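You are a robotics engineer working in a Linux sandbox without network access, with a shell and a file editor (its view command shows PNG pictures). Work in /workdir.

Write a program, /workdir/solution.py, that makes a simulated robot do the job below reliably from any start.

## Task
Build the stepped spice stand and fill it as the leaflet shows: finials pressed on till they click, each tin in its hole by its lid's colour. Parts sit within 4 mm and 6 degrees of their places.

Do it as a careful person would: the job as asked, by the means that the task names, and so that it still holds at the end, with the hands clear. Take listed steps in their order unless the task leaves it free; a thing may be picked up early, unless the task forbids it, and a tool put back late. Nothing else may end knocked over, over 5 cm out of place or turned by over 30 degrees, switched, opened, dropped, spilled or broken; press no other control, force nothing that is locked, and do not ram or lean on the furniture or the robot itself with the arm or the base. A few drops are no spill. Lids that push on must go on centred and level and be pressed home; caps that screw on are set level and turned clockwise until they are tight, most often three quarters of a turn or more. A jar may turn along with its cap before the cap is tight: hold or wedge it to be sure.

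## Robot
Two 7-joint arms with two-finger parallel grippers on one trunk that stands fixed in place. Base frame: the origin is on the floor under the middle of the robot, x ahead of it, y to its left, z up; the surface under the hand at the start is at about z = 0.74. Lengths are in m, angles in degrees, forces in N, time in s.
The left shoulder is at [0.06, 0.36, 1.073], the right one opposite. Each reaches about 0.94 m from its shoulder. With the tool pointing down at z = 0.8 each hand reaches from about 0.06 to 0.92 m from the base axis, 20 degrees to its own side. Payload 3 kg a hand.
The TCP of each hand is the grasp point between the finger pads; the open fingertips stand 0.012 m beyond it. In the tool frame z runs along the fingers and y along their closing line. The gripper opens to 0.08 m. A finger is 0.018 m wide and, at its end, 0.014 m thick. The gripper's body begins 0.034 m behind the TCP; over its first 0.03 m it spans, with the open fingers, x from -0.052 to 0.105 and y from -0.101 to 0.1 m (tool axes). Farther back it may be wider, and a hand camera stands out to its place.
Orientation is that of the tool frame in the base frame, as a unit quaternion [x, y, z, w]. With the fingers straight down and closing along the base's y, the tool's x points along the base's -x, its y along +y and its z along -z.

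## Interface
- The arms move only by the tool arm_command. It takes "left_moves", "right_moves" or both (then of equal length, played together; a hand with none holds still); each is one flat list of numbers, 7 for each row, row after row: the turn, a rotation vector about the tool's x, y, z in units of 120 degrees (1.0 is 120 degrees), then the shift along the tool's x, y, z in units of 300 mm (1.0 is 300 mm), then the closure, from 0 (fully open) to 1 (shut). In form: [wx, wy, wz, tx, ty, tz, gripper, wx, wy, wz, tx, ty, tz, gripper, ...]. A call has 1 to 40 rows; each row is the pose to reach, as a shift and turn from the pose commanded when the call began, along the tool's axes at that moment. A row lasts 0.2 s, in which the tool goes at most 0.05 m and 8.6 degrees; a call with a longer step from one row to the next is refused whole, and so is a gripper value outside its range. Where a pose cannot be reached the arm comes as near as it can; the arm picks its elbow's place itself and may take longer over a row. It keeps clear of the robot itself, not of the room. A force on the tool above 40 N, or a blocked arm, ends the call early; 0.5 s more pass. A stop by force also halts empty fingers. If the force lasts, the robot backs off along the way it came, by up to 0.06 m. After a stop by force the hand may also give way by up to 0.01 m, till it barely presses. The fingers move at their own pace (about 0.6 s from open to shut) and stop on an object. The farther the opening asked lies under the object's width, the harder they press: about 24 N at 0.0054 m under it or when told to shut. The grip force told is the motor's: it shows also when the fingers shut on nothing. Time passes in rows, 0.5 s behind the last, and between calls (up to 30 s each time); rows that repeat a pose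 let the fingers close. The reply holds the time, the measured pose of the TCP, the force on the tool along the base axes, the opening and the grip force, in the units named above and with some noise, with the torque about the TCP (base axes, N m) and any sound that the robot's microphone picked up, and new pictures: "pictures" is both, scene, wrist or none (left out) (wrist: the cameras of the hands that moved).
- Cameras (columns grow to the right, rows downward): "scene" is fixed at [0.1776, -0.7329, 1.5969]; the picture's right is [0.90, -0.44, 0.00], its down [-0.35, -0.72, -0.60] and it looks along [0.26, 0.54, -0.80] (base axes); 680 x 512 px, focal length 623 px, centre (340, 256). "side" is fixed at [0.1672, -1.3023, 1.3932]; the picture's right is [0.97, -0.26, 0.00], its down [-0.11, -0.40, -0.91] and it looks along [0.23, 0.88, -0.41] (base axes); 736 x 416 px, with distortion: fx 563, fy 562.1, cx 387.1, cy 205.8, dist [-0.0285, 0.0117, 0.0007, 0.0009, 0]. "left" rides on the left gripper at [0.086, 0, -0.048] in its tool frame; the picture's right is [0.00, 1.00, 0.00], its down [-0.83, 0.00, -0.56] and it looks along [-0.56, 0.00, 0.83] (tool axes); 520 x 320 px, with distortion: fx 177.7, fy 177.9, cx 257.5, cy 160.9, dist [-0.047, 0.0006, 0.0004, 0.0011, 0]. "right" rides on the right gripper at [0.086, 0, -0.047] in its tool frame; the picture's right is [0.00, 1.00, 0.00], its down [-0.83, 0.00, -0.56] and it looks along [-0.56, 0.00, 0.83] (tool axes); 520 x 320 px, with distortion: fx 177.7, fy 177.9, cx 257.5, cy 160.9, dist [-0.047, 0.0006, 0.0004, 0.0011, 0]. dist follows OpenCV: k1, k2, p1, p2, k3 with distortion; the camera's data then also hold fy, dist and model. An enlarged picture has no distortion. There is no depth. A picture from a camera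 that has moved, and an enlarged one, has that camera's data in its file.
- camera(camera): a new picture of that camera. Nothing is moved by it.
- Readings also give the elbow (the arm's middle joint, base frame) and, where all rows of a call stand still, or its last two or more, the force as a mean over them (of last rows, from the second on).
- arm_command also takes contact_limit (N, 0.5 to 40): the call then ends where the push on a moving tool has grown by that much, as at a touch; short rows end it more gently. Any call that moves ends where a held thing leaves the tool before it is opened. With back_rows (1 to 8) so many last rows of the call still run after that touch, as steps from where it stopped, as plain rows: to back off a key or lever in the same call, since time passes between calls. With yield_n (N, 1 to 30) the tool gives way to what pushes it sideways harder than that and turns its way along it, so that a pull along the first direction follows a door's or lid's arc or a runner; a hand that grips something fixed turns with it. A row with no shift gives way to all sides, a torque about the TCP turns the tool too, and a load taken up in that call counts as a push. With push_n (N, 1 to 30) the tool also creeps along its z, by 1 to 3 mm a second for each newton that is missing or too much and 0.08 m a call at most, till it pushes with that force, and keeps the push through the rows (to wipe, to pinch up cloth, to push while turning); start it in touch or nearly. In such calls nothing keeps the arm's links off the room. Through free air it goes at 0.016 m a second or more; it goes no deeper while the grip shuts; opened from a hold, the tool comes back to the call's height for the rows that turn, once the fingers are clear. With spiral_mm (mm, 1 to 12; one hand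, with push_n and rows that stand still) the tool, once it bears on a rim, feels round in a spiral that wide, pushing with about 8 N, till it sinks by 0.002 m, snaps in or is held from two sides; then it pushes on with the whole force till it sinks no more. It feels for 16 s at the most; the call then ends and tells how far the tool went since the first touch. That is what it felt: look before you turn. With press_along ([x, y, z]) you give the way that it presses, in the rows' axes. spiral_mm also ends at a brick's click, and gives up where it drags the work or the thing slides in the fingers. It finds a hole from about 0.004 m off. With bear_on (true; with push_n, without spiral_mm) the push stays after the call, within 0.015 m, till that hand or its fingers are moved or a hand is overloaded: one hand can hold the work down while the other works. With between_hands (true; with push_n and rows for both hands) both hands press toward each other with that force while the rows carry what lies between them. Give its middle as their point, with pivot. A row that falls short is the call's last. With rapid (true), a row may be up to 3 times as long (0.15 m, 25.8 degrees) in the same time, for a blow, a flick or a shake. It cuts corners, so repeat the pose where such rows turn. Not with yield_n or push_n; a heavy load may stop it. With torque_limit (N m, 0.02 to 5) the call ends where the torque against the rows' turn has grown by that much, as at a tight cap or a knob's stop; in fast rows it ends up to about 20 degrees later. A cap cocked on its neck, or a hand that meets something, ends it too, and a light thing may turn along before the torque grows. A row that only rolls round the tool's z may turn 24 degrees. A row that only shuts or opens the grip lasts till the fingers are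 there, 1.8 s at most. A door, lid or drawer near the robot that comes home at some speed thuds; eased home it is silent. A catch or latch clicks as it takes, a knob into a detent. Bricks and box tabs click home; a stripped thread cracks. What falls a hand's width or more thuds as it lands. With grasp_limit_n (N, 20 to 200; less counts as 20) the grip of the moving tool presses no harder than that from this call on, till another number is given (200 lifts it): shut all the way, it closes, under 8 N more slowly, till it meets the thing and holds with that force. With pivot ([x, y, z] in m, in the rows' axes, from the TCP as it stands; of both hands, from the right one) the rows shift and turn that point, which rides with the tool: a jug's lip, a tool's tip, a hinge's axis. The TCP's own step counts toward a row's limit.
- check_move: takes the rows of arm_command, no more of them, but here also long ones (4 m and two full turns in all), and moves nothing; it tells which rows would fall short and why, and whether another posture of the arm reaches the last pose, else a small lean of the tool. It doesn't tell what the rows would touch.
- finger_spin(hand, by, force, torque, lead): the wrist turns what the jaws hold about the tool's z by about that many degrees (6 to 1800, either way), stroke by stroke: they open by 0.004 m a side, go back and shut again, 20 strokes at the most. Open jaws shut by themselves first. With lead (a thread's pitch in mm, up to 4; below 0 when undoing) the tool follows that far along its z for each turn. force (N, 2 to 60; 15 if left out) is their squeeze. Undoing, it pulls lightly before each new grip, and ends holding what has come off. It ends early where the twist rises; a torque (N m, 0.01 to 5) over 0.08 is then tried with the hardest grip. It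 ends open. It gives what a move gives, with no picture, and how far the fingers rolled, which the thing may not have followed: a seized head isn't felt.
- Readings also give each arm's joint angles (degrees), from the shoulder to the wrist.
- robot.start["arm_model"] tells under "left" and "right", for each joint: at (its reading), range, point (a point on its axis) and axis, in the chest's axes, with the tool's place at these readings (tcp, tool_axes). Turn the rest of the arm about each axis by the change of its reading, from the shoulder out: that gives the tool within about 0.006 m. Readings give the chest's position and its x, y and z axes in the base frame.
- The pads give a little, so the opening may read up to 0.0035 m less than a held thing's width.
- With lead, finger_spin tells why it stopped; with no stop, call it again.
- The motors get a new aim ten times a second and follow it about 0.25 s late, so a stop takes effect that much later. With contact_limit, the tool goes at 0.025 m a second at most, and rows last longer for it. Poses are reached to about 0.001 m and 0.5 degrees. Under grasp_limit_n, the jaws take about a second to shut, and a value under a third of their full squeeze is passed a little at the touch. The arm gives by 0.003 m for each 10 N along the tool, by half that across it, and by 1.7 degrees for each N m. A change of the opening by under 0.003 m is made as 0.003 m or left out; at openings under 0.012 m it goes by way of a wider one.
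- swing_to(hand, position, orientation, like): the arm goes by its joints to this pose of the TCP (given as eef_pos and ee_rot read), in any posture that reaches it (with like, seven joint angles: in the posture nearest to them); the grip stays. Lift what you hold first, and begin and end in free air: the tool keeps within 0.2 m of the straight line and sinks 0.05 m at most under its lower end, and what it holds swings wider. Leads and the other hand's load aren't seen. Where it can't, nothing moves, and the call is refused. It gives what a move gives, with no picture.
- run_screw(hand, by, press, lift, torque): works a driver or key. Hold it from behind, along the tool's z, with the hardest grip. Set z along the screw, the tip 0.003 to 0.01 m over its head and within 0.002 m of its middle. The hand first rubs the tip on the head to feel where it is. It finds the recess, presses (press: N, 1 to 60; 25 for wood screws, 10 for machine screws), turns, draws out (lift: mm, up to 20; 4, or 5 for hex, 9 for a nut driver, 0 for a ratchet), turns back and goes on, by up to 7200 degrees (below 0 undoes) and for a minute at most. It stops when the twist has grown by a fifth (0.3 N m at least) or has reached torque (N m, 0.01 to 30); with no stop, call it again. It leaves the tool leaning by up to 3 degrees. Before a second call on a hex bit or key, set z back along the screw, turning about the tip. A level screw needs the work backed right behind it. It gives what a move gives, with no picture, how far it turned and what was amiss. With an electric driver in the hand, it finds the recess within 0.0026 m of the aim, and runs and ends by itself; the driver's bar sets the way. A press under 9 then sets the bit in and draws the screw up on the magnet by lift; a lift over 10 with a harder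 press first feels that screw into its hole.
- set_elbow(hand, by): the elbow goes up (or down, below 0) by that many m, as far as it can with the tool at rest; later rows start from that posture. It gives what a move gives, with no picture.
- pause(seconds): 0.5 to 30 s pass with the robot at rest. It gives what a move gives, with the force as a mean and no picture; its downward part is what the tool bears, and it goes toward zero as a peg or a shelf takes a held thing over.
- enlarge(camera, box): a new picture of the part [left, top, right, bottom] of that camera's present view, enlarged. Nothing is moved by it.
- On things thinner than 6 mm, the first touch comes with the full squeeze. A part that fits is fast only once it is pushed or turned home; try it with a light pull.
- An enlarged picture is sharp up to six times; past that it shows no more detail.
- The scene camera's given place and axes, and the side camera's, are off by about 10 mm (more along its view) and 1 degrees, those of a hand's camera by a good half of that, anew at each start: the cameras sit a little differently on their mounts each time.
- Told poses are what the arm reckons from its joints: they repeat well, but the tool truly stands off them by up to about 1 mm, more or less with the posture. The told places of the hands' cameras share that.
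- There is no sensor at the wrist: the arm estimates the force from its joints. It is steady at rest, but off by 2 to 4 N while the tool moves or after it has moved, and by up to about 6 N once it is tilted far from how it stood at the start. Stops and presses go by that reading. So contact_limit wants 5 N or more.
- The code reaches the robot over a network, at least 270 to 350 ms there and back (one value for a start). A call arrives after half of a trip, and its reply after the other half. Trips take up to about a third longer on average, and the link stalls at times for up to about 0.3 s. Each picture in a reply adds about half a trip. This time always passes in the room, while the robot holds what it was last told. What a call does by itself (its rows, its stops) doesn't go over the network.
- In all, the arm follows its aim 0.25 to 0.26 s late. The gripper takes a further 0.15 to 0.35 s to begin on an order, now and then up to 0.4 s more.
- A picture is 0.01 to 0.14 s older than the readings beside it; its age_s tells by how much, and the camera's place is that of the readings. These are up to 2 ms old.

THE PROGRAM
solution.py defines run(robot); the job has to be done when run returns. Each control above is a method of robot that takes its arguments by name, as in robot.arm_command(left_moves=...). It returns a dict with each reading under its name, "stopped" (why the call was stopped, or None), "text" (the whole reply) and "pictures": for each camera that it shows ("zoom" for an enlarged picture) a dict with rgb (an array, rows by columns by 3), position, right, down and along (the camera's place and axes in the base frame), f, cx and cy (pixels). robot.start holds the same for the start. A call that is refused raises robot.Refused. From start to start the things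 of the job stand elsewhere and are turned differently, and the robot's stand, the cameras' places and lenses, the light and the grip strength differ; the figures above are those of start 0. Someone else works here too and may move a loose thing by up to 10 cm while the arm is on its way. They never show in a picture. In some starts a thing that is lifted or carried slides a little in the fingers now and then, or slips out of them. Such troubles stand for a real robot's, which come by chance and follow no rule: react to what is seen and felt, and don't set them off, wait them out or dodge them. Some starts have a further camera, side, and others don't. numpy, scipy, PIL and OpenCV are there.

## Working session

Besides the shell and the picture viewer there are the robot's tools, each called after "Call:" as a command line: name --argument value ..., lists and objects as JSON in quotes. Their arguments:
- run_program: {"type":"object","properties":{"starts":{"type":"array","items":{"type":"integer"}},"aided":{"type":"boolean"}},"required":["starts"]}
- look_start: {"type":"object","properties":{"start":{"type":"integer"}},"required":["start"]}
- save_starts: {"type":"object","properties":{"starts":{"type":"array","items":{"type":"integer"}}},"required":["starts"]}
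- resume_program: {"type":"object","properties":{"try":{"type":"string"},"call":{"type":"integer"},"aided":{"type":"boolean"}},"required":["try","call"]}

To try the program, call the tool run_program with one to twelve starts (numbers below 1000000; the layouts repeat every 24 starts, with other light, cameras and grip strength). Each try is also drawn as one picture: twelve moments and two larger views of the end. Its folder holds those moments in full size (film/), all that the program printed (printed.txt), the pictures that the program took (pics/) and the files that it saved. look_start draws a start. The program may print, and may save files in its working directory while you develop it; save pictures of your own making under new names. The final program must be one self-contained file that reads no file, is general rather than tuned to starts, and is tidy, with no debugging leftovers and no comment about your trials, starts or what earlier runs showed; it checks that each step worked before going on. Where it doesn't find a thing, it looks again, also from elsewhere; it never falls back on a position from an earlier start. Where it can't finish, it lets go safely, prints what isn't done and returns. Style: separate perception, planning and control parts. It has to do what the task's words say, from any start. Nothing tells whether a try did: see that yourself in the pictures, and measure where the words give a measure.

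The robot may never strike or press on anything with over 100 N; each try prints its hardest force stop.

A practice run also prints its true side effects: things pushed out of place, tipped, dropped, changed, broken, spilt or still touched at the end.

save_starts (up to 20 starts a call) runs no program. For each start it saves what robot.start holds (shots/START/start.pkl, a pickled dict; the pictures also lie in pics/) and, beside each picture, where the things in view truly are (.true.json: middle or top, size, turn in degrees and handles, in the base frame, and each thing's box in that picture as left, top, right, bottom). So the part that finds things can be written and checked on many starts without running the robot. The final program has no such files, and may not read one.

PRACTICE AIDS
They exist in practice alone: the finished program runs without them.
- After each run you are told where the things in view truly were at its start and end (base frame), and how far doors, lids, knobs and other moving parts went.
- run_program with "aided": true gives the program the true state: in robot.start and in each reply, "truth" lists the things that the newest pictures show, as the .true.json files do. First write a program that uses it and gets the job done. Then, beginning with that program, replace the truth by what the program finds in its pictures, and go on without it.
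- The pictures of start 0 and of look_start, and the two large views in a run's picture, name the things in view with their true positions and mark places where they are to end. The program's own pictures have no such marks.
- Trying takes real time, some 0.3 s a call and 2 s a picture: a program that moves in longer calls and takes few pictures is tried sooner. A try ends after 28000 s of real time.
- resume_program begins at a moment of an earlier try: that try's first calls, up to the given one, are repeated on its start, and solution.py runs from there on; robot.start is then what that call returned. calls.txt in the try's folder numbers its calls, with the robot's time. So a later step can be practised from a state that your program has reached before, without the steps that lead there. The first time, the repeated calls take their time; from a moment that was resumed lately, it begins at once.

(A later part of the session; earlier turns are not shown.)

```bash
cd /workdir/dev; cat src/60_job.py
```

```text
# ======================================================================================
# The job
# ======================================================================================

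def patch(middle, half_x, half_y, height=0.0):
    """Points that span a piece of the table."""
    return np.asarray(middle) + np.array(list(product((-half_x, 0, half_x), (-half_y, 0, half_y), (0, height))))


def close_ups(things, margin):
    """Sets of points for pictures of things of one shape: one set or, if they are long, one for each end."""
    shape = things[0].shape
    low, high = shape.low - margin, shape.high + margin
    spans = [(low[1], -0.04), (0.04, high[1])] if high[1] > 0.1 else [(low[1], high[1])]
    boxes = [list(product((low[0], high[0]), span, (low[2], high[2]))) for span in spans]
    return [np.vstack([transform(thing.pose, box) for thing in things]) for box in boxes]


class Job:
    ATTEMPTS = 8

    def __init__(self, robot):
        self.scene, self.seats = Scene(), []
        self.hands = {name: Hand(robot, name) for name in ("right", "left")}
        self.arms = [hand.arm for hand in self.hands.values()]
        self.out, self.tried, self.lost = set(self.hands), [], 0

    @property
    def plinth(self):
        return self.scene.stand[0]

    # ---------------------------------------------------------------- moving

    def hand_for(self, point):
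        """The hand on a point's side; near the middle, the one that is at work."""
        return max(self.hands.values(),
                   key=lambda hand: bool(hand.load) + hand.arm.side * point[1] + 0.2 * (hand.name in self.out))

    def call_out(self, hand):
        """Let a hand have the table to itself."""
        for other in self.hands.values():
            if other is not hand:
                self.park(other)
        self.out.add(hand.name)

    def go(self, hand, pose):
        """Take a hand to a pose, clear of all known things and with the other hand out of the way."""
        self.call_out(hand)
        self.move(hand, pose)

    def move(self, hand, pose):
        apart = [hand.load.thing] if hand.load else []
        opening = max(hand.opening, hand.FULL_OPENING * (1 - hand.closure))
        hand.travel(Clearance(self.scene, *apart).route(hand.arm, hand.pose, pose, opening, hand.load))

    def park(self, hand):
        if hand.name in self.out:
            self.move(hand, hand.arm.parked)
            self.out.remove(hand.name)

    def look_from(self, hand, camera, heading, tilt, *patches):
        self.go(hand, hand.stance_to_see(np.asarray(camera), heading, tilt))
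        return [hand.look(points) for points in patches]

    # ---------------------------------------------------------------- looking round

    def find_plinth(self):
        hand = self.hands["right"]
        for x, y in ((0.42, -0.12), (0.5, 0.1), (0.5, -0.3), (0.32, 0.0)):
            middle = np.array([x + 0.1, y, MAT_Z])
            views = self.look_from(hand, (x, y, 1.22), 0, 18, patch(middle, 0.28, 0.42))
            self.scene.find(PLINTH, TopView(views, middle[:2], (0.28, 0.35)), blur=6 * MM)
            if self.scene.things:
                self.scene.stand = self.scene.things[:1]
                return views
        raise Trouble("no plinth in sight")

    def circle_plinth(self, hand):
        """Views of the plinth from all round and from far to the hand's side, to calibrate its camera by."""
        middle, side, views = place_of(self.plinth.pose), hand.arm.side, []
        for heading, tilt, slant in ((20, 10, 15), (-50, 28, 0), (-110, 0, 28), (-170, 22, 8)):
            camera = middle + 0.29 * (UP - np.tan(np.radians(slant)) * turn(z=side * heading)[:3, 0])
            views += self.look_from(hand, camera, side * heading, tilt, patch(middle + (0.02, 0, 0), 0.1, 0.17, 0.02))
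        for y in (0.15, 0.37):
            patches = [patch(middle + (x, side * (0.1 + y / 2), 0), 0.14, 0.22, 0.08) for x in (-0.02, 0.2)]
            views += self.look_from(hand, middle + (0.02, side * y, 0.38), 0, 18, *patches)
        return views

    def calibrate(self, hand, views, spread):
        """Find the camera's true mount and its colour cast, and which way round the plinth stands."""
        fit([Group([self.plinth], spread)], views, [], 12 * MM, hand.eye)
        _, plinth = self.scene.weigh(self.plinth, views, MM)
        self.plinth.pose = plinth.pose
        if credit(self.plinth, views, []) < LIKELY:
            raise Trouble(f"the {hand.name} camera doesn't show the plinth clearly")
        hand.eye.cast = colour_cast(self.plinth, views)

    def survey(self):
        """Find all things, calibrate both cameras and read the leaflet."""
        scene, right, left = self.scene, self.hands["right"], self.hands["left"]
        views = self.find_plinth()
        views += self.circle_plinth(right)
        self.calibrate(right, views, (15, 15, 0.3, 0.05, 0.05, 3))
        self.read_order(right)
        views += self.circle_plinth(left)
        self.calibrate(left, [view for view in views if view.eye is left.eye], (0.5, 0.5, 0.1, 0.05, 0.05, 0.3))
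        middle, half = self.plinth.middle[:2] + (0.08, -0.04), (0.3, 0.56)
        scene.mat = find_mat(views, middle, half)
        high = [view for view in views if place_of(view.pose)[2] > 1.1]
        top = TopView(high, middle, half, scene.loose(LEAFLET))
        self.find_missing(high, top)
        for hand in self.hands.values():
            groups = [Group([thing], scene.looseness(thing)) for thing in scene.things]
            fit(groups, [view for view in views if view.eye is hand.eye], [], 1.5 * MM, hand.eye)
        scene.review(top)
        self.find_missing(high, top)

    def read_order(self, hand):
        """Find the leaflet behind the plinth and take the places of the tins from it."""
        middle, views = place_of(self.plinth.pose), []
        for y in (-0.16, -0.03, -0.3, 0.12):
            behind = patch(middle + (0.35, y, 0), 0.07, 0.24, 0.08)
            views += self.look_from(hand, middle + (0.12, y, 0.36), 0, 8, behind)
            if len(views) > 1:
                self.scene.find(LEAFLET, TopView(views, middle[:2] + (0.35, -0.1), (0.12, 0.42)))
            for leaflet in self.scene.loose(LEAFLET):
                if colours := read_leaflet(leaflet, views):
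                    self.seats = stand_seats(colours)
                    return
        raise Trouble("the leaflet can't be read")

    def find_missing(self, views, top):
        for shape in self.scene.KIT:
            self.scene.find(shape, top)
        self.scene.name_tins(views)

    def inspect(self, spot):
        """Look at the things round a point from three sides, and bring the scene up to date there."""
        hand, middle, views = self.hand_for(spot), np.array([*spot[:2], MAT_Z]), []
        for x, y in ((-0.1, -0.09), (0.02, 0.0), (-0.1, 0.09)):
            views += self.look_from(hand, middle + (x, y, 0.38), 0, 18, patch(middle, 0.17, 0.2, 0.06))
        top = TopView(views, middle[:2], (0.19, 0.22), [hand.load.thing] if hand.load else [])
        self.scene.review(top)
        for seat in self.seats:  # a tin that has fallen into a hole shows too little to be found otherwise
            if seat.shape is TIN and seat.guided:
                self.scene.find_at(Thing(TIN, seat.goal(self.plinth)), views)
        self.find_missing(views, top)
        return views

    def search(self, near):
        """Look round a point, and then all over the table while more parts are missing than count as lost."""
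        self.inspect(near)
        zones = [place_of(self.plinth.pose) + (x, y, 0) for x in (-0.03, 0.22) for y in (-0.5, -0.24, 0.02, 0.28, 0.5)]
        for zone in sorted(zones, key=lambda zone: norm(zone[:2] - near[:2])):
            if self.scene.missing_parts() > self.lost:
                self.inspect(zone)
        self.lost = self.scene.missing_parts()

    # ---------------------------------------------------------------- handling

    def take(self, plan):
        """Look at a thing from close by, and grip it."""
        hand, thing, grip = self.hands[plan.arm.name], plan.thing, plan.grip
        self.tried.append((plan.arm, grip))
        back = max(0.0, thing.corners[:, 2].max() - plan.take[2, 3]) + 30 * MM
        hand.closure = 1 - grip.wide / hand.FULL_OPENING
        self.go(hand, backed_off(plan.take, thing, back))
        held_as, place = inverse(thing.pose) @ plan.take, thing.middle
        views = [hand.look(points) for points in close_ups([thing], 22 * MM)]
        if self.scene.settle(thing, views, 3 * MM) < LIKELY:
            self.scene.things.remove(thing)
            raise Trouble(f"the {thing.name} isn't where it was", place)
        if thing.shape is TIN and not self.scene.confirm_colour(thing, views):
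            raise Trouble(f"the tin has a {thing.colour} lid", place)
        tool = thing.pose @ held_as
        if hand.creep([backed_off(tool, thing, back - 8 * MM), tool], 5 * MM, 10)["stopped"]:
            if pose_gap(hand.pose, tool)[0] > 4 * MM:
                if grip.leans:
                    plan.arm.shunned.append(plan.take)
                raise Trouble(f"the fingers met something on their way to the {thing.name}", place)
            tool = hand.pose
        if not hand.grip(Load(thing, inverse(tool) @ thing.pose, grip.width, thing.pose)):
            hand.set_opening(grip.wide)
            raise Trouble(f"the fingers missed the {thing.name}", place)
        return hand

    def sight(self, hand, seat, blur):
        """Measure in the same pictures how the hand holds its part and where the stand is."""
        thing, scene = hand.load.thing, self.scene
        guides = [guide.thing for guide, _ in seat.guides]
        goal = Thing(thing.shape, nearest_alike(seat.goal(self.plinth), thing.shape, thing.pose))
        views = [hand.look(points) for points in close_ups([thing, goal], 20 * MM)]
        if scene.fit_held(thing, views[-1].tool, views, blur) < 0.45:
            raise Trouble(f"the {thing.name} isn't in the fingers as it was", thing.middle)
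        hand.load.pose = inverse(views[-1].tool) @ thing.pose
        fit([Group(scene.stand, (2, 2, 0.3, 0.05, 0.05, 0.5))], views, scene.things, blur)
        if guides:
            fit([Group([guide], (0.5, 0.5, 0.1, 0.2, 0.2, 0.2)) for guide in guides], views, scene.things, 0.7 * MM)
        support, count = edge_support(scene.stand, views, scene.things)
        if support < 0.4 and count > 30:
            raise Trouble("the stand isn't where it was", self.plinth.middle)

    def insert(self, hand, seat, leave):
        """Line the held part up over its place and lower it home, feeling for the hole if it misses."""
        def tool_at(height):
            goal = nearest_alike(seat.goal(self.plinth), seat.shape, leave @ hand.load.pose)
            return shift(z=height) @ goal @ inverse(hand.load.pose)

        def height():
            return hand.load.thing.pose[2, 3] - seat.goal(self.plinth)[2, 3]

        rest = (leave @ hand.load.pose)[2, 3] - seat.goal(self.plinth)[2, 3]
        rest = rest if rest > 1.5 * MM and seat.fall else 0.0
        overview = 90 * MM if seat.shape is RISER else seat.entry + 25 * MM
        self.go(hand, tool_at(overview))
        for _ in range(3):
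            self.sight(hand, seat, 3 * MM)
            hand.travel([tool_at(seat.entry + 5 * MM)], 15 * MM)
            self.sight(hand, seat, MM)
            end = tool_at(rest or -5 * MM)
            hand.creep([tool_at(seat.entry + 2 * MM), end], 2.5 * MM, 7)
            if height() > rest + 4 * MM:
                hand.feel_in()
                if rest + 4 * MM < height() < seat.entry - 3 * MM:
                    hand.creep([shift(z=end[2, 3] - hand.pose[2, 3]) @ hand.pose], 2.5 * MM, 10)
            if height() < rest + 4 * MM:
                return
            hand.travel([shift(z=overview - height()) @ hand.pose], 15 * MM)
        raise Trouble(f"the {seat.name} doesn't go into its place", hand.load.thing.middle)

    def press(self, hand, finial):
        """Press a finial that stands on its pin with the shut fingertips, till it clicks."""
        hand.closure = 1.0
        tips = shift(z=FINIAL_HEIGHT * MM + FINGERTIPS) @ FINGERS_DOWN
        _, touch = best_stance(Clearance(self.scene, finial), hand.arm, frame(place_of(finial.pose)), FINIAL, tips, 0.0)
        for force in (20, 30):
            self.go(hand, shift(z=12 * MM) @ touch)
            hand.set_opening(0.0)
            hand.creep([shift(z=-22 * MM) @ touch], 1.5 * MM, force)
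            if hand.clicked:
                break
        hand.closure = 0.7
        hand.travel([shift(z=20 * MM) @ touch], 15 * MM)

    def set_down(self, hand, leave):
        """Lower the held thing till it stands, let go of it, and check that it stays."""
        self.go(hand, shift(z=20 * MM) @ leave)
        hand.creep([shift(z=-10 * MM) @ leave], 2.5 * MM, 7)
        load = self.let_go(hand)
        views = [hand.look(points) for points in close_ups([load.thing], 22 * MM)]
        if self.scene.settle(load.thing, views, 3 * MM) < LIKELY and hand.carried_off(load):
            raise Trouble(f"the {load.thing.name} came along on a finger", load.thing.middle)

    def let_go(self, hand):
        """Open the fingers a little and lift them clear. Returns what they held."""
        load, hand.load = hand.load, None
        hand.set_opening(load.width + 2 * RELEASE_GAP)
        rise = max(0.0, load.thing.corners[:, 2].max() - hand.pose[2, 3]) + 35 * MM
        clear = backed_off(hand.aim.pose, load.thing, rise)
        if load.clung:  # strip it off the finger, against what it stands on
            hand.creep([shift(z=-16 * MM) @ hand.aim.pose], 2 * MM, min(14 + 7 * load.clung, 32))
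        hand.travel([clear], 15 * MM)
        return load

    def roll(self, plan):
        """Roll a thing under the shut fingertips, and look where it has come to rest."""
        hand = self.hands[plan.arm.name]
        hand.closure = 1.0
        self.go(hand, shift(z=20 * MM) @ plan.take)
        hand.set_opening(0.0)
        hand.creep([shift(z=-6 * MM) @ plan.take], 1.5 * MM, 5)
        stroke = plan.leave @ inverse(plan.take)
        hand.follow(hand.arm.way(hand.aim.pose, stroke @ hand.aim.pose, 4 * MM, 2), push_n=5)
        hand.travel([shift(z=40 * MM) @ hand.pose], 10 * MM)
        self.search(plan.thing.middle)

    def seated(self, hand, seat, thing):
        """Check from above that a part sits in its place."""
        scene = self.scene
        thing.pose = nearest_alike(seat.goal(self.plinth), seat.shape, thing.pose)
        views = [hand.look(points) for points in close_ups([thing], 22 * MM)]
        groups = [Group(scene.stand, (1, 1, 0.3, 0.05, 0.05, 0.3)), Group([thing], SNUG)]
        fit(groups, views, scene.things, 1.5 * MM)
        return credit(thing, views, scene.things) > 0.45 and seat.holds(thing, self.plinth)

    # ---------------------------------------------------------------- the steps

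    def qualms(self, arm, grip):
        """What speaks against an arm and a grip: that the arm is parked, or that they were tried for this seat."""
        parked = arm.name not in self.out
        return parked + sum(0.3 + 0.4 * (used is grip) for by, used in self.tried if by is arm)

    def planner(self, thing):
        return Planner(self.scene, self.arms, thing, self.qualms)

    def rehearse(self, plan):
        """Have the robot check a plan's moves. If they would fall short, the arm shuns the stance that is to blame."""
        hand, corners = self.hands[plan.arm.name], []
        self.call_out(hand)
        for stance in (plan.take, plan.leave):
            corners += [shift(z=rise * MM) @ stance for rise in (80, 0, 80)]
            if not hand.reaches(corners + [hand.arm.at_ease]):
                hand.arm.shunned.append(stance)
                return False
        return True

    def best_plan(self, things, kind):
        """The best plan of a kind for any of the things, among those that the arms can carry out."""
        planners = [self.planner(thing) for thing in things]
        for _ in range(10):
            plan = cheapest(map(kind, planners))
            if plan is None or self.rehearse(plan):
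                return plan
        return None

    def candidates(self, seat):
        return list(filter(seat.suits, self.scene.loose(seat.shape)))

    def next_to_move(self, seat):
        """The parts that suit a seat or, before them, one that has fallen into it, onto them or onto the stand."""
        candidates, goal = self.candidates(seat), Thing(seat.shape, seat.goal(self.plinth))
        fallen = [thing for thing in self.scene.loose(*self.scene.PARTS)
                  if any(map(thing.lies_over, [goal, *candidates] + [self.plinth] * seat.suits(thing)))]
        return sorted(fallen, key=seat.suits)[:1] or candidates

    def rearrange(self, things):
        """Make one of some like things easier to take: topple, move or roll it, or move a tin that hems it in."""
        seat = next(seat for seat in self.seats if seat.suits(things[0]) and seat.thing is None)
        if plan := self.best_plan(things, Planner.topple):
            self.set_down(self.take(plan), plan.leave)
            self.search(place_of(plan.leave))
        elif plan := self.best_plan(things, lambda planner: planner.detour(seat)):
            self.set_down(self.take(plan), plan.leave)
        elif plan := self.best_plan(things, Planner.roll):
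            self.roll(plan)
        elif plan := self.best_plan(self.tins_hemming(things[0]), Planner.aside):
            self.unseat(plan.thing)
            self.set_down(self.take(plan), plan.leave)
        else:
            raise Trouble(f"no way to take the {things[0].name}", things[0].middle)

    def tins_hemming(self, thing):
        return list(filter(self.planner(thing).hemmed_in_by, [tin for tin in self.scene.things if tin.shape is TIN]))

    def unseat(self, thing):
        """Count a thing as loose again."""
        for seat in self.seats:
            if seat.thing is thing:
                seat.thing = None
                self.scene.stand.remove(thing)

    def plan_for(self, seat):
        """A transfer of a loose part straight to its seat; if there is none yet, things are rearranged first."""
        for _ in range(4):
            if things := self.next_to_move(seat):
                if seat.suits(things[0]) and (plan := self.best_plan(things, lambda planner: planner.to_seat(seat))):
                    return plan
                self.rearrange(things)
        raise Trouble(f"no way to bring the {seat.name} to its place", self.plinth.middle)

    def carry_to(self, seat):
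        """Bring a loose part to its seat. Returns the hand and the part."""
        plan = self.plan_for(seat)
        hand = self.take(plan)
        hand.clicked = False
        for _ in range(4):
            self.insert(hand, seat, plan.leave)
            load = self.let_go(hand)
            if self.seated(hand, seat, plan.thing):
                return hand, plan.thing
            if not hand.carried_off(load):
                break
        raise Trouble(f"the {seat.name} doesn't sit in its place", plan.thing.middle)

    def bring(self, seat):
        there = [thing for thing in self.candidates(seat) if seat.holds(thing, self.plinth)]
        hand, thing = (self.hand_for(there[0].middle), there[0]) if there else self.carry_to(seat)
        if seat.shape is FINIAL and (there or not hand.clicked):
            self.press(hand, thing)
            if not self.seated(hand, seat, thing):
                raise Trouble(f"the {seat.name} came off its pin", thing.middle)
            if not hand.clicked:
                print(f"{seat.name}: pressed hard, but no click was heard")
        seat.thing = thing
        self.scene.stand.append(thing)

    def put_away(self, hand):
        """Set the held thing on a free spot or, if there is none, where it was taken from."""
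        load, planner = hand.load, self.planner(hand.load.thing)
        hold, opening = inverse(load.pose), load.width + 2 * RELEASE_GAP
        stances = (best_stance(planner.clearance, hand.arm, spot, load.thing.shape, hold, opening)
                   for spot in planner.free_spots(0))
        self.set_down(hand, next((tool for cost, tool in stances if cost < np.inf), load.origin @ hold))

    def empty_hands(self):
        """Put away what a hand still holds, and forget where a thing is that has slipped out."""
        for hand in self.hands.values():
            if hand.load and hand.opening < hand.load.width - 6 * MM:
                self.scene.things.remove(hand.load.thing)
                hand.load = None
            if hand.load:
                self.put_away(hand)

    def fill(self, seat):
        """Bring a part to its seat; after any trouble, empty the hands, look round and begin again."""
        self.tried, place = [], None
        for arm in self.arms:
            arm.shunned.clear()
        for _ in range(self.ATTEMPTS):
            try:
                self.empty_hands()
                if place is not None:
                    self.search(place)
                if not self.candidates(seat):
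                    self.lost = 0
                    self.search(self.plinth.middle)
                if self.candidates(seat):
                    self.bring(seat)
                return
            except Trouble as trouble:
                print(f"{seat.name}: {trouble}")
                place = trouble.place

    def check_tins(self):
        """Look at the stand once more, and count the seats as empty that don't show their tins."""
        scene, views = self.scene, self.inspect(self.plinth.middle)
        for seat in self.seats:
            if seat.shape is TIN and (tin := seat.thing):
                if scene.settle(tin, views, 1.5 * MM) < LIKELY or not seat.holds(tin, self.plinth):
                    print(f"{seat.name}: not seen in its hole")
                    self.unseat(tin)
                    scene.things.remove(tin)

    def build(self):
        """Take the steps in the leaflet's order. Only a part that carries others ends the job if it fails."""
        self.survey()
        if self.scene.missing_parts():
            self.search(self.plinth.middle + (0.05, 0.3, 0))
        for _ in range(3):
            for seat in self.seats:
                if seat.thing is None:
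                    self.fill(seat)
                if seat.thing is None and seat.shape not in (FINIAL, TIN):
                    return
            self.check_tins()
            if all(seat.thing for seat in self.seats):
                return

    def withdraw(self):
        """Let go of everything and take both hands away from the stand."""
        for _ in range(self.ATTEMPTS):
            try:
                self.empty_hands()
                for hand in self.hands.values():
                    self.park(hand)
                return
            except Trouble as trouble:
                print(f"while withdrawing: {trouble}")

    def run(self):
        try:
            self.build()
        except Trouble as trouble:
            print(f"giving up: {trouble}")
        self.withdraw()
        undone = [seat.name for seat in self.seats if seat.thing is None] if self.seats else ["the whole stand"]
        print("not done: " + ", ".join(undone) if undone else "the stand is built and filled")


def run(robot):
    Job(robot).run()
```

```bash
cd /workdir/dev; cat src/30_search.py
```

```text
# ======================================================================================
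# Perception: finding things, their colours and the ground
# ======================================================================================

# Tints of the things' skins, each with its spread, of the tins' lids, and of the plinth's top.
SKINS = {
    "wood": ((0.27, -0.41, 4.6), (0.2, 0.22, 1.8)),
    "dark wood": ((0.27, -0.19, 4.1), (0.21, 0.2, 0.8)),
    "label": ((0.08, -0.16, 4.9), (0.15, 0.17, 1.2)),
    "mat": ((-0.27, -0.06, 4.3), (0.17, 0.17, 1.2)),
}
LIDS = {
    "black": (0.01, -0.04, 4.15), "blue": (-0.13, 0.37, 4.6), "brown": (0.22, -0.19, 4.5), "green": (-0.44, -0.6, 4.2),
    "orange": (0.56, -0.56, 4.6), "purple": (0.35, 0.37, 4.5), "red": (0.73, -0.09, 4.6), "teal": (-0.75, -0.08, 4.4),
    "white": (0.03, -0.07, 5.15), "yellow": (0.18, -1.15, 4.8),
}
PLINTH_TINT = (0.26, -0.355, 4.85)
CELL, LAYER, WAYS = 2.5 * MM, 6 * MM, 12
LIKELY, SURE = 0.5, 0.68
SNUG = (1, 1, 0.7, 0.5, 0.5, 0.5)  # how freely a part that sits in the stand may move in a fit

# The ways in which a thing may rest, on level ground or propped up, each with the span of headings that differ.
# The usual way comes first.
RESTS = {
    PLINTH: [(frame(), 180)],
    SIDE: [(turn(x=lean), 360) for lean in (0, 90, -90, 108, -108, 75, -75)],
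    RISER: [(frame(), 180), (turn(y=14), 360), (turn(y=90), 180), (turn(x=10), 360)],
    RAIL: [(frame(), 180), (turn(x=16), 360)],
    FINIAL: [(frame(), 0), (turn(x=88), 360), (turn(x=150), 360)],
    TIN: [(frame(), 0)] + [(turn(x=lean), 360) for lean in (90, 68, 45, 22)],
    LEAFLET: [(turn(y=-60), 90)],
}

# A fit may stick this far from the truth: a rail's by a hole or two, a finial's at an edge nearby.
NEAR_MISSES = {RAIL: [(0, y) for y in HOLE_YS], FINIAL: [(0, 0), (4, 0), (-4, 0), (0, 4), (0, -4)]}


def likeness(tints, skin):
    middle, spread = SKINS[skin]
    return 1 / (1 + norm((tints - np.float32(middle)) / np.float32(spread)) ** 6)


def tints_on(points, thing, views, others):
    """The tints that the views show at those of a thing's points that they see."""
    tints = [np.empty((0, 3))]
    for view in views:
        if len(seen := points[view.sees(points, thing, others)]):
            tints.append(view.eye.tint(view.sample(view.smooth, view.project(seen)[0])))
    return np.vstack(tints)


def colour_cast(plinth, views):
    """By how much the views show the plinth's top redder and bluer than it is."""
    top = PLINTH.surface[(PLINTH.surface[:, 2] > (PLINTH_TOP - 0.1) * MM) & (abs(PLINTH.surface[:, 1]) < 0.1)]
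    tint = np.median(tints_on(transform(plinth.pose, top), plinth, views, []), axis=0)
    return tuple((tint - PLINTH_TINT) * (1, 1, 0))


def tin_tint(tin, views, others, low=67, high=81):
    """The colour of a tin between two heights, at first that of its lid; None if too little of it shows."""
    points = TIN.surface[(TIN.surface[:, 2] > low * MM) & (TIN.surface[:, 2] < high * MM)]
    tints = tints_on(transform(tin.pose, points), tin, views, others)
    return np.median(tints, axis=0) if len(tints) > 5 else None


def colour_misses(tints, colours):
    """How far each tint (rows) is from each lid's colour (columns), which the light may make paler or deeper."""
    tints, lids = np.reshape(tints, (-1, 1, 3)), np.reshape([LIDS[colour] for colour in colours], (-1, 3))
    return np.min([norm((tints - lids * (depth, depth, 1)) * (1, 1, 0.4)) + 0.3 * abs(depth - 1)
                   for depth in (0.7, 1, 1.3)], axis=0)


def name_colours(tints, colours):
    """A different colour for each tint, the likeliest all in all, and how far each is from its colour."""
    misses = colour_misses(tints, colours)
    rows, columns = linear_sum_assignment(misses ** 2)
    return [colours[k] for k in columns], misses[rows, columns]


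def credit(thing, views, others):
    """From 0 to 1, how well the pictures bear a thing out by its edges and by its skin or its lid."""
    support, count = edge_support([thing], views, others)
    tints = tints_on(transform(thing.pose, thing.shape.skin_points), thing, views, others)
    skin = min(1.0, 2 * (likeness(tints, thing.shape.skin).sum() + 2) / (len(tints) + 2))
    lid = tin_tint(thing, views, others) if thing.colour else None
    if lid is not None and colour_misses(lid, [thing.colour]) < 0.5:
        skin = 1.0
    return support * skin * min(1.0, count / 12)


def overlap(a, b):
    """How deep two things lie in one another."""
    if not a.near(b):
        return 0.0
    gaps = (one.distance(transform(other.pose, other.shape.bulk)).min() for one, other in ((a, b), (b, a)))
    return max(0.0, -min(gaps))


@cache
def stencil(shape, rest):
    """A resting thing seen from above: its pose, points on its edges with their bearings, points on its skin."""
    thing = Thing(shape, RESTS[shape][rest][0] @ frame(-shape.creases[0].mean(axis=0)))
    thing.pose = shift(z=-thing.surface[:, 2].min()) @ thing.pose
    eye = np.array([0.001, 0.002, 10.0])
    points, ways = shape.contour(transform(inverse(thing.pose), eye))
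    points, ways = transform(thing.pose, points), ways @ thing.pose[:3, :3].T
    gaps = points[None] - points[:, None]
    covered = ((norm(gaps[..., :2]) < 0.7 * shape.step + 0.8 * MM) & (gaps[..., 2] > 4 * MM)).any(axis=1)
    keep = ~covered & ~thing.hides(points, eye, 0.4 * MM) & (abs(ways[:, 2]) < 0.8)
    points, bearings = points[keep], np.degrees(np.arctan2(ways[keep, 1], ways[keep, 0]))
    skin = transform(thing.pose, shape.skin_points)
    skin = skin[~thing.hides(skin + MM * UP, eye, 0.1 * MM) & (thing.distance(skin + MM * UP) > 0.3 * MM)]
    few = np.random.default_rng(0).permutation(len(points))[:64]
    return thing.pose, points[few], bearings[few], skin[:20]


class TopView:
    """Several views laid over each other on level planes, where whatever lies in a plane comes out sharp."""

    def __init__(self, views, middle, half, ignored=()):
        self.views, self.masks, self.layers = views, [view.mask(ignored) for view in views], {}
        self.middle, self.half, self.close = np.array(middle), np.array(half), max(half) < 0.3
        spans = [np.arange(m - h, m + h, CELL) for m, h in zip(middle, half)]
        self.grid = np.stack(np.meshgrid(*spans, indexing="ij"), axis=-1)

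    def covers(self, point, margin):
        return (abs(point[:2] - self.middle) < self.half - margin).all()

    def pictures(self, z):
        """Each view's colours and tints on the plane at height z, and where it sees that plane."""
        for view, mask in zip(self.views, self.masks):
            pixels, _, within = view.project(np.dstack([self.grid, np.full(self.grid.shape[:2], z)]))
            seen = cv2.erode((within & (view.sample(mask, pixels) == 0)).astype(np.uint8), np.ones((3, 3)))
            rgb = view.sample(view.coarse, pixels)
            yield rgb, view.eye.tint(rgb), seen.astype(np.float32)

    def layer(self, z):
        """Maps of the plane nearest to z: one for each bearing of an edge, one for each skin, all in per cent."""
        level = round(z / LAYER)
        if level not in self.layers:
            sums, weight = 0.0, 0.3
            for rgb, tints, seen in self.pictures(level * LAYER):
                gx, gy = (cv2.Sobel(np.log(rgb + 10), -1, dy, 1 - dy, ksize=3, scale=1 / 8) for dy in (0, 1))
                xx, yy, xy = (gx * gx).sum(axis=2), (gy * gy).sum(axis=2), (gx * gy).sum(axis=2)
                ridge = (xx + yy) / (cv2.dilate(xx + yy, np.ones((5, 5))) + 1e-6)
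                maps = [np.sqrt(ridge) * part / (xx + yy + 0.012) for part in (yy - xx, -2 * xy)]
                sums = sums + seen * np.array(maps + [likeness(tints, skin) for skin in SKINS])
                weight = weight + seen
            cos, sin, *skins = 100 * sums / weight
            edges = [np.int8(np.round(cos * np.cos(t) + sin * np.sin(t))) for t in np.arange(WAYS) * 2 * np.pi / WAYS]
            self.layers[level] = edges, dict(zip(SKINS, np.int8(np.round(skins))))
        return self.layers[level]

    def gather(self, maps, offsets):
        """The mean of the maps, each read at its offset from every cell."""
        total, size = np.zeros(self.grid.shape[:2], np.int16), self.grid.shape[:2]
        for source, cells in zip(maps, np.round(offsets[:, :2] / CELL).astype(int)):
            into = tuple(slice(max(0, -c), max(0, n - max(0, c))) for c, n in zip(cells, size))
            total[into] += source[tuple(slice(max(0, c), max(0, n + min(0, c))) for c, n in zip(cells, size))]
        return total / np.float32(100 * len(offsets))

    def guesses(self, shape, rest, ground, most):
        """The likeliest poses, with their scores, of a thing that rests so at the height `ground`."""
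        pose, points, bearings, skin = stencil(shape, rest)
        span = RESTS[shape][rest][1]
        headings = spaced(-span / 2, span / 2, min(np.degrees(1.6 * CELL / norm(points[:, :2]).max()), 15))
        best, which = np.zeros(self.grid.shape[:2], np.float32), np.zeros(self.grid.shape[:2])
        lengthwise = abs(wrap(bearings, 180)) < 45
        for heading in headings:
            ways = np.round((bearings + heading) * WAYS / 180).astype(int) % WAYS
            maps = [self.layer(ground + p[2])[0][k] for p, k in zip(points, ways)]
            offsets = transform(turn(z=heading), points)
            along, across = (self.gather(compress(maps, part), offsets[part]) for part in (lengthwise, ~lengthwise))
            if shape.period:
                score = across + (along - across) * lengthwise.mean()
            else:  # both have to show, or any long edge would pass for a lying tin
                score = np.sqrt(np.maximum(along, 0) * np.maximum(across, 0))
            if len(skin):
                maps = [self.layer(ground + p[2])[1][shape.skin] for p in skin]
                score *= 0.2 + 0.8 * self.gather(maps, transform(turn(z=heading), skin))
            which[score > best] = heading
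            best = np.maximum(best, score)
        peaks = np.argwhere((best == cv2.dilate(best, np.ones((7, 7)))) & (best > 0.08))
        peaks = sorted(map(tuple, peaks), key=lambda cell: -best[cell])[:most]
        return [(best[cell], shift(*self.grid[cell], ground) @ turn(z=which[cell]) @ pose) for cell in peaks]


def find_mat(views, middle, half):
    """The mat, as the rectangle round all that has its colour."""
    top = TopView(views, middle, half)
    green = (top.layer(MAT_Z)[1]["mat"] > 45).astype(np.uint8)
    count, labels, sizes, _ = cv2.connectedComponentsWithStats(cv2.morphologyEx(green, cv2.MORPH_OPEN, np.ones((2, 2))))
    if count < 2:
        return None
    areas = sizes[1:, cv2.CC_STAT_AREA]
    points = top.grid[np.isin(labels, 1 + np.flatnonzero(areas > 0.04 * areas.max()))]
    (x, y), (a, b), heading = cv2.minAreaRect((points / MM).astype(np.float32))
    shape = Shape("mat", "mat", 180, boxes=[(-a / 2, a / 2, -b / 2, b / 2, (TABLE_Z - MAT_Z) / MM, 0)])
    return Thing(shape, shift(x * MM, y * MM, MAT_Z) @ turn(z=heading))


def read_leaflet(leaflet, views):
    """The lids' colours in the leaflet's picture, back row first, each row from the left; None if unclear."""
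    ring = np.array([(np.cos(t), np.sin(t), 0) for t in range(8)]) * 10
    tints = []
    for x, y in product((ROW_X, -ROW_X), HOLE_YS):
        seen = tints_on(transform(leaflet.pose, (ring + (x, y, 0)) * DRAWN * MM), leaflet, views, [])
        if not len(seen):
            return None
        tints.append(np.median(seen, axis=0))
    colours, misses = name_colours(tints, list(LIDS))
    return colours if misses.max() < 0.6 else None


class Scene:
    """What is known of the things on the table. `stand` holds the plinth and what is seated on it."""

    KIT = {PLINTH: 1, LEAFLET: 1, RAIL: 2, SIDE: 2, RISER: 1, TIN: 10, FINIAL: 4}
    PARTS = (RAIL, SIDE, RISER, TIN, FINIAL)

    def __init__(self):
        self.things, self.stand, self.mat = [], [], None

    def others(self, *things):
        return [other for other in self.things if other not in things]

    def loose(self, *shapes):
        return [thing for thing in self.others(*self.stand) if thing.shape in shapes]

    def missing(self, shape):
        return self.KIT[shape] - sum(thing.shape is shape for thing in self.things)

    def missing_parts(self):
        return sum(map(self.missing, self.PARTS))

    def inside_mat(self, points):
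        """How far within the mat's edge points lie, seen from above."""
        local = transform(inverse(self.mat.pose), np.atleast_2d(points))
        return (self.mat.shape.high[:2] - abs(local[:, :2])).min(axis=1)

    def beneath(self, thing):
        """The parts that a part lies over."""
        if thing.shape not in self.PARTS:
            return []
        return [other for other in self.others(*self.loose(LEAFLET)) if thing.near(other) and thing.lies_over(other)]

    def grounds(self, top):
        """The heights at which a thing may rest: on the mat, on the table and, in a close view, on other things."""
        near = [thing for thing in self.others(*self.loose(LEAFLET)) if top.covers(thing.middle, -thing.shape.radius)]
        summit = max((thing.corners[:, 2].max() for thing in near if top.close), default=MAT_Z)
        return [MAT_Z, TABLE_Z, *np.arange(MAT_Z + 9 * MM, summit + 4 * MM, 9 * MM)]

    def may_rest(self, thing, ground):
        if any(leaflet.hides(thing.middle[None], thing.middle + (-1, 0, 1), 0.0)[0] for leaflet in self.loose(LEAFLET)):
            return False
        if ground > MAT_Z:
            return any(other.distance(thing.surface - 6 * MM * UP).min() < 0 for other in self.beneath(thing))
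        if self.mat is None:
            return ground == MAT_Z
        inside = self.inside_mat(thing.middle)[0]
        return inside > -12 * MM if ground == MAT_Z else inside < 8 * MM

    def looseness(self, thing):
        """How freely a resting thing may move in a fit: it is level unless it lies on the mat's edge or a thing."""
        if thing.shape is FINIAL and lean_of(thing.pose) > 110:  # on its ball, leaning on something
            return 6, 6, 2, 25, 25, 25
        inside = self.inside_mat(thing.corners) if self.mat else np.ones(1)
        level = inside.min() > 0 or inside.max() < 0 or (thing.shape.period == 0 and lean_of(thing.pose) < 20)
        if thing not in self.stand:
            level &= not self.beneath(thing)
        return (6, 6, 0.7, 0.3, 0.3, 5) if level else (6, 6, 5, 8, 8, 5)

    def settle(self, thing, views, blur):
        """Fit a resting thing to the views, and tell how well they bear it out."""
        fit([Group([thing], self.looseness(thing))], views, self.things, blur)
        return credit(thing, views, self.things)

    def weigh(self, thing, views, blur):
        """The best of a guess and of what it is easily mistaken for, with its worth.

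        A guess is worth less if it is mostly hidden, or lies over other things, whose edges might pass for its own.
        """
        def worth_of(twin):
            worth = self.settle(twin, views, blur)
            if self.beneath(twin):
                worth *= 0.65 if twin.shape is FINIAL else 0.8
            shown, whole = (edge_support([twin], views, others)[1] for others in (self.things, []))
            return worth * min(1.0, shown / (0.45 * whole + 1))

        def best(poses):
            twins = [Thing(thing.shape, pose) for pose in poses]
            return max(((worth_of(twin), twin) for twin in twins), key=lambda pair: pair[0])

        poses = [thing.pose]
        if thing.shape in (SIDE, PLINTH):
            poses.append(frame(thing.middle) @ turn(z=180) @ frame(-thing.middle) @ thing.pose)
        elif thing.shape is FINIAL or (thing.shape is TIN and lean_of(thing.pose) > 40):
            poses.append(thing.pose @ shift(z=thing.shape.high[2]) @ turn(x=180))
        worth, thing = best(poses)
        for _ in range(2):
            if thing.shape in NEAR_MISSES and 0.25 < worth < 0.8:
                worth, thing = best(thing.pose @ shift(x * MM, y * MM) for x, y in NEAR_MISSES[thing.shape])
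        return worth, thing

    def fit_held(self, thing, tool, views, blur):
        """Fit a held thing, which may have slid down between the pads, and tell how well its edges match."""
        best, held = (-1.0, thing.pose), thing.pose
        for slide in (0, 6, 12, 18):
            if best[0] < SURE:
                thing.pose = shift(z=-slide * MM) @ held
                fit([Group([thing], (3, 0.7, 1.5 + slide / 4, 0.7, 4, 0.7), tool)], views, self.things, blur)
                support = edge_support([thing], views, self.things)[0] - slide / 200
                best = max(best, (support, thing.pose), key=lambda pair: pair[0])
        support, thing.pose = best
        return support

    def has_room(self, thing, slack=3.5 * MM):
        """Whether a thing is clear of the others. Tins give way in their holes, and the leaflet is known roughly."""
        return all(overlap(thing, other) < slack * (1 + (thing.shape is other.shape is TIN or other.shape is LEAFLET))
                   for other in self.things)

    def guesses(self, shape, rest, top):
        """Where the top view may show a missing thing that rests so, the likeliest place first."""
        grounds = self.grounds(top) if self.missing(shape) else []
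        scored = [(score, pose, ground) for ground in grounds for score, pose in top.guesses(shape, rest, ground, 70)]
        for _, pose, ground in sorted(scored, key=lambda guess: -guess[0]):
            if self.has_room(guess := Thing(shape, pose), 4.4 * MM) and self.may_rest(guess, ground):
                yield guess

    def find(self, shape, top, blur=3 * MM):
        """Add those things of a shape that are missing and that the top view shows."""
        doubtful = []
        for rest in range(len(RESTS[shape])):
            patience = len(doubtful) + (24 if top.close else 4 + self.missing(shape))
            for guess in self.guesses(shape, rest, top):
                worth, thing = self.weigh(guess, top.views, blur)
                if worth > SURE and self.has_room(thing):
                    self.things.append(thing)
                else:
                    doubtful.append((worth, thing))
                if len(doubtful) >= patience or not self.missing(shape):
                    break
        for worth, thing in sorted(doubtful, key=lambda pair: -pair[0]):
            if self.missing(shape) and worth > LIKELY and self.has_room(thing):
                self.things.append(thing)

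    def find_at(self, thing, views):
        """Add a missing thing if the views show its edges right where it is supposed to be."""
        if self.missing(thing.shape) and self.has_room(thing):
            fit([Group([thing], SNUG)], views, self.things, 2 * MM)
            support, count = edge_support([thing], views, self.things)
            if support > LIKELY and count > 100:
                self.things.append(thing)

    def review(self, top):
        """Fit the stand and the loose things in a top view anew, and forget those that have gone."""
        if top.covers(self.stand[0].middle, -0.05):
            self.refind_stand(top)
        for thing in self.loose(*self.PARTS):
            if top.covers(thing.middle, 0.03) and self.settle(thing, top.views, 2 * MM) < LIKELY:
                self.things.remove(thing)

    def refind_stand(self, top):
        """Fit the stand where it was or, if it isn't there, wherever the top view shows a plinth."""
        def tried_at(pose):
            parts = [Thing(thing.shape, pose @ inverse(self.stand[0].pose) @ thing.pose) for thing in self.stand]
            fit([Group(parts, (6, 6, 0.3, 0.05, 0.05, 3))], top.views, self.others(*self.stand), 3 * MM)
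            return edge_support(parts, top.views, parts + self.others(*self.stand))[0], parts

        trials = [tried_at(self.stand[0].pose)]
        if trials[0][0] < SURE:
            guesses = top.guesses(PLINTH, 0, MAT_Z, 3)
            trials += [tried_at(pose @ turn(z=flip)) for _, pose in guesses for flip in (0, 180)]
        support, parts = max(trials, key=lambda trial: trial[0])
        if support > LIKELY:
            for thing, part in zip(self.stand, parts):
                thing.pose = part.pose

    def confirm_colour(self, tin, views):
        """Whether a close view bears out a tin's colour; if not, it swaps colours with the tin that had its own.

        The lid's top may glare, so its side is used, set against the cream label in the same light.
        """
        lid, label = (tin_tint(tin, views, self.things, *span) for span in ((67, 79), (20, 52)))
        if lid is None or label is None:
            return True
        tins = self.loose(TIN)
        misses = colour_misses(lid - label + SKINS["label"][0], [other.colour for other in tins])[0]
        best = tins[np.argmin(misses - [0.25 * (other is tin) for other in tins])]
        tin.colour, best.colour = best.colour, tin.colour
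        return best is tin

    def name_tins(self, views):
        """Give the tins that have no colour yet one of those that are left; forget those that fit none."""
        tints = {tin: tin_tint(tin, views, self.things) for tin in self.loose(TIN) if not tin.colour}
        seen = [tin for tin in tints if tints[tin] is not None]
        left = [colour for colour in LIDS if all(thing.colour != colour for thing in self.things)]
        for tin, colour, miss in zip(seen, *name_colours([tints[tin] for tin in seen], left)):
            tin.colour = colour if miss < 0.45 else ""
        self.things = [thing for thing in self.things if thing.colour or thing.shape is not TIN]
```

```bash
cd /workdir/dev; cat trace.py resume.py x_f1.py x_go.py build.sh reg.py sub.py
```

```text
# ---- development trace (not part of the final file) ----
import pickle, time, traceback, os
np.set_printoptions(precision=2,suppress=True,linewidth=200)
_log=open('trace.txt','w');_T=[0.0];_N=[0,0];_J=[None]
def say(*a): print(f'{_T[0]:6.1f} c{_N[0]}',*a,file=_log,flush=True)
def tw(T): return np.r_[place_of(T)*1e3,turn_vector(T)]
class Spy:
    def __init__(s,r): s.r=r;s.start=r.start;s.Refused=r.Refused
    def __getattr__(s,n):
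        def f(**k):
            d=getattr(s.r,n)(**k);_N[0]+=1;_T[0]=d.get('t',_T[0])
            if n=='check_move':
                if 'short' in d['text']: say('   check',d['text'][-200:])
            elif n!='enlarge':
                a=k.get('hand') or('left' if 'left_moves' in k else 'right');m=k.get(a+'_moves',[0]*7)
                extra=[l for l in d['text'].splitlines() if not l.startswith(("t:","left_","right_","chest")) and "joints allow" not in l]
                say('  ',n[:3],a[0],len(m)//7,(np.array(m[-4:-1])*300).round(1),{x:y for x,y in k.items() if 'moves' not in x} or '','->',np.array(d.get(a+'_eef_pos',[0]))*1e3,'F',d.get(a+'_wrist_force'),'w',d.get(a+'_gripper_width'),d.get(a+'_grip_force'),'q',[round(x) for x in d.get(a+'_joint angles',[])],*[l.replace('the force on the tool changed by as much as was asked','LIM').split('; the commanded')[0] for l in extra])
            return d
        return f
SH={s.name:s for s in(PLINTH,SIDE,RISER,RAIL,FINIAL,TIN,LEAFLET)}
_V=[]
def snap(tag,views=None):
    """save the newest view with the present beliefs"""
    j=_J[0];os.makedirs('dbg',exist_ok=True)
    for v in views or _V[-1:]:
        _N[1]+=1
        pickle.dump(dict(jpg=cv2.imencode('.png',v.rgb)[1],f=v.focal,c=v.centre,tool=v.tool,mount=v.eye.mount,cor=v.eye.correction,cast=v.eye.cast,casts={n:h.eye.cast for n,h in j.hands.items()},opening=v.opening,things=[(t.shape.name,t.pose,t.colour,t in j.scene.stand) for t in j.scene.things],eyes={n:(h.eye.mount,h.eye.correction) for n,h in j.hands.items()},out=j.out,mat=j.scene.mat and (j.scene.mat.shape.boxes,j.scene.mat.pose)),open(f'dbg/{_N[1]:03d}_{tag}.pkl','wb'))
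def hook(cls,name,after=None,before=None):
    f=getattr(cls,name)
    def g(s,*a,**k):
        b=before(s,*a) if before else None
        try: r=f(s,*a,**k)
        except Trouble as e:
            if not hasattr(e,'told'): e.told=1;say('TROUBLE',name,e);snap('trouble')
            raise
        if after: after(s,r,b,*a)
        return r
    setattr(cls,name,g)
def _look(s,v,b,*a): v.opening=s.opening;_V.append(v);del _V[:-30]
hook(Hand,'look',_look)
def _survey(s,r,b):
    say('SURVEY',{sh.name:s.scene.missing(sh) for sh in s.scene.KIT if s.scene.missing(sh)},*[np.r_[tw(h.eye.correction),h.eye.cast[:2]] for h in s.hands.values()],'cpu',round(time.process_time()));snap('survey',_V)
hook(Job,'survey',_survey)
def _off(s,seat,t):
    g=seat.goal(s.plinth);return tw(inverse(g)@nearest_alike(t.pose,t.shape,g))
def _last(t): return _V[-2:] if t.shape.high[1]>.1 else _V[-1:]
def _sight(s,r,b,hand,seat,*a):
    t=hand.load.thing;g=seat.goal(s.plinth)
    say('sight',seat.name,'slid',tw(hand.load.pose@inverse(b[0])),'stand',tw(inverse(b[1])@s.plinth.pose)[[0,1,2,5]],'goal',tw(inverse(b[2])@g)[[0,1,2,5]],'off',_off(s,seat,t),'cr',round(credit(t,_last(t),s.scene.things),2),round(edge_support(s.scene.stand,_last(t),s.scene.things)[0],2),f'#{_N[1]+1}');snap('sight',_last(t))
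hook(Job,'sight',_sight,lambda s,h,seat,*a:(h.load.pose,s.plinth.pose,seat.goal(s.plinth)))
def _take(s,r,b,plan,*a):
    t=plan.thing;say('TOOK',t.name,'moved',tw(inverse(b)@t.pose),'cr',round(credit(t,_last(t),s.scene.things),2),tin_tint(t,_V[-1:],s.scene.things) if t.shape is TIN else '',f'#{_N[1]+1}');snap('take',_last(t))
hook(Job,'take',_take,lambda s,p,*a:(say('TAKE',p.thing.name,p.arm.name,round(p.cost,1),place_of(p.grip.pose)*1e3,'at',p.thing.middle*1e3,'lean',round(lean_of(p.thing.pose)),*[round(heading_of(x@FINGERS_DOWN)) for x in(p.take,p.leave)]),p.thing.pose)[1])
def _seated(s,r,b,hand,seat,t):
    say('SEATED',seat.name,r,_off(s,seat,t),round(credit(t,_last(t),s.scene.things),2),f'#{_N[1]+1}','cpu',round(time.process_time()));snap('seated',_last(t))
hook(Job,'seated',_seated)
_S=[None]
hook(Job,'insert',lambda s,r,b,hand,seat,*a:say('INSERTED',seat.name,_off(s,seat,hand.load.thing)),lambda s,h,seat,*a:_S.__setitem__(0,seat))
hook(Hand,'feel_in',lambda h,r,b,*a:say('FELT',_S[0].name,b,'->',_off(_J[0],_S[0],h.load.thing)),lambda h,*a:_off(_J[0],_S[0],h.load.thing))
def _insp(s,r,b,spot):
    say('INSPECT',np.array(spot[:2]),'gone',[t.name for t in b if t not in s.scene.things],'new',[(t.name,(t.middle*1e3).round().tolist(),round(lean_of(t.pose))) for t in s.scene.things if t not in b],'missing',{sh.name:s.scene.missing(sh) for sh in s.scene.KIT if s.scene.missing(sh)},f'#{_N[1]+1}');snap('inspect',_V[-3:])
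hook(Job,'inspect',_insp,lambda s,*a:list(s.scene.things))
hook(Job,'press',lambda s,r,b,h,*a:say('PRESSED',h.clicked));hook(Job,'bring');hook(Job,'rehearse',lambda s,r,b,p:r or say('SHUNNED',p.thing.name,p.arm.name,len(p.arm.shunned),tw(p.take),tw(p.leave)));hook(Hand,'untangle',lambda h,*a:say('UNTANGLED',tw(h.pose)));hook(Job,'check_tins',lambda s,*a:say('CHECK',np.array([credit(x.thing,_V[-3:],s.scene.things) for x in s.seats[9:] if x.thing]),np.array([norm(_off(s,x,x.thing)[:3]) for x in s.seats[9:] if x.thing]).round(1)));hook(Job,'roll',lambda s,r,b,p:say('ROLLED',p.thing.name,p.arm.name,tw(p.take),tw(p.leave)[:3]));hook(Job,'set_down',lambda s,*a:say('SETDOWN'))
def run(robot):
    j=_J[0]=Job(Spy(robot))
    try: j.run()
    except Exception as e: say(traceback.format_exc());print('EXC',repr(e))
    say('END',sum(s.thing is not None for s in j.seats));print('seated',sum(s.thing is not None for s in j.seats),'t',_T[0],'cpu',round(time.process_time()))


def restore(robot,run,i,extra=()):
    """a Job in the state of dbg picture i of a run"""
    import glob
    d=pickle.load(open(glob.glob(f'/workdir/runs/{run}/dbg/{i:03d}_*')[0],'rb'));st=int(run.split('start')[1].split('_')[0])
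    s0=pickle.load(open(f'/workdir/shots/{st}/start.pkl','rb'));sp=Spy(robot);sp.start=s0;j=_J[0]=Job(sp)
    now=sp.pause(seconds=.5)
    for n,h in j.hands.items():
        h.read(now);h.aim=Aim(h.pose);h.closure=1-h.opening/.08
        if 'casts' in d: h.eye.cast=d['casts'][n]
        if 'eyes' in d: h.eye.mount,h.eye.correction=d['eyes'][n]
        elif np.allclose(h.eye.mount,d['mount'],atol=1e-6): h.eye.correction=d['cor']
    j.out={n for n,h in j.hands.items() if abs(h.pose[1,3])<.5 or h.pose[2,3]<1.05}
    S=j.scene;S.things=[Thing(SH[n],p,c) for n,p,c,_ in d['things']];S.stand=[t for t in S.things if t.shape is PLINTH]
    S.mat=Thing(Shape('mat','mat',180,boxes=d['mat'][0]/MM),d['mat'][1]);j.seats=stand_seats(list(LIDS))
    for seat in j.seats:
        for t in S.loose(seat.shape):
            if norm(place_of(t.pose)-place_of(j.plinth.pose@seat.pose))<.004: seat.thing=t;S.stand.append(t)
    return j


def run(robot):
    j=restore(robot,'056_start89',86);S=j.scene
    for t in S.things: t.pose=frame(place_of(t.pose),Rotation.from_matrix(t.pose[:3,:3]).as_matrix())
    f=S.loose(FINIAL)[0];h=j.hands['right'];h.closure=0.3
    for d,hd,tl in(((0.0,0,0.16),0,10),((0.1,0,0.17),0,-10),((0.05,0.1,0.17),90,0),((0.05,-0.1,0.17),-90,0)):
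        try: j.look_from(h,f.middle+d,hd,tl,patch(f.middle,.03,.03));snap('x')
        except Trouble as e: print(e)


# ---- experiment: go on from a slip; CASES: start -> (run, dbg id of the trouble, seats to fill) ----
def run(robot):
    st=int(os.getcwd().split('start')[-1].split('_')[0]);r,i,upto=CASES[st]
    j=restore(robot,r,i);S=j.scene
    for t in S.things: t.pose=frame(place_of(t.pose),Rotation.from_matrix(t.pose[:3,:3]).as_matrix())
    t=max(S.loose(*S.PARTS),key=lambda t:t.middle[2]);S.things.remove(t)
    if upto: j.seats=[s for s in j.seats if s.name in upto or s.thing]
    j.survey=lambda:j.inspect(t.middle)
    if upto and st==0: S.KIT={**S.KIT,TIN:9}
    if 'riser' in upto: j.check_tins=lambda:0
    try: j.run()
    except Exception as e: say(traceback.format_exc());print('EXC',repr(e))
#!/bin/sh
# build.sh [extra files]: dev build with trace; build.sh final: clean build
cd /workdir/dev
if [ "$1" = final ]; then cat src/*.py > ../solution.py; else cat src/*.py trace.py "$@" > ../solution.py; fi
python3 -m py_compile ../solution.py && wc -l ../solution.py
"""reg.py out [pattern] : redo saved inspections in which something was missing"""
from show import *
import re,os,ast
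def ortho(S):
    for t in S.things: t.pose=frame(place_of(t.pose),Rotation.from_matrix(t.pose[:3,:3]).as_matrix())
def cases(pat):
    for d in sorted(sum((glob.glob('/workdir/runs/'+p) for p in pat.split(',')),[])):
        if not os.path.exists(d+'/trace.txt'): continue
        blank=0
        for l in open(d+'/trace.txt'):
            m=re.search(r'INSPECT \[(.*?)\] gone (\[.*?\]) new (\[.*\]) missing (\{.*\}) #(\d+)',l)
            if not m: continue
            new=ast.literal_eval(m[3]);miss=ast.literal_eval(m[4]);blank=0 if new or not miss else blank+1
            if new or (miss and blank<=1): yield os.path.basename(d),int(m[5]),np.array(m[1].split(),float),new,miss
def redo(run,i,spot,new):
    V=[dbg(run,k)[0] for k in range(i,i+3)];S=dbg(run,i)[1];ortho(S)
    for n,p,_ in new: S.things.remove(min((t for t in S.things if t.name==n),key=lambda t:norm(t.middle*1e3-p)))
    b=list(S.things);top=TopView(V,spot,(0.19,0.22))
    for sh in S.KIT: S.find(sh,top)
    S.name_tins(V)
    return V,S,[t for t in S.things if t not in b]
if __name__=='__main__':
    C=list(cases(sys.argv[2]));k,n=map(int,sys.argv[3].split('/')) if len(sys.argv)>3 else (0,1)
    with open(sys.argv[1],'w') as f:
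        for run,i,spot,new,miss in C[k::n]:
            t0=time.time();V,S,got=redo(run,i,spot,new)
            same=len(got)==len(new) and all(any(t.name==a and norm(t.middle*1e3-p)<4 for a,p,_ in new) for t in got)
            print(run,i,'same' if same else 'DIFF',f'{time.time()-t0:.0f}s',[(t.name,(t.middle*1e3).round().tolist(),round(lean_of(t.pose)),round(float(credit(t,V,S.things)),2)) for t in got],'' if same else ('was',new),miss or '',file=f,flush=True)
def sub(f,a,b,n=1):
    f=f if '/' in f or f.endswith('.py') else __import__('glob').glob(f'/workdir/dev/src/{f}*')[0]
    s=open(f).read();assert a in s,(f,a);open(f,'w').write(s.replace(a,b,n))
def cut(f,a,b,new):
    """replace from a up to (not including) b"""
    f=f if '/' in f or f.endswith('.py') else __import__('glob').glob(f'/workdir/dev/src/{f}*')[0]
    s=open(f).read();i=s.index(a);j=s.index(b,i) if b else len(s);open(f,'w').write(s[:i]+new+s[j:])
```

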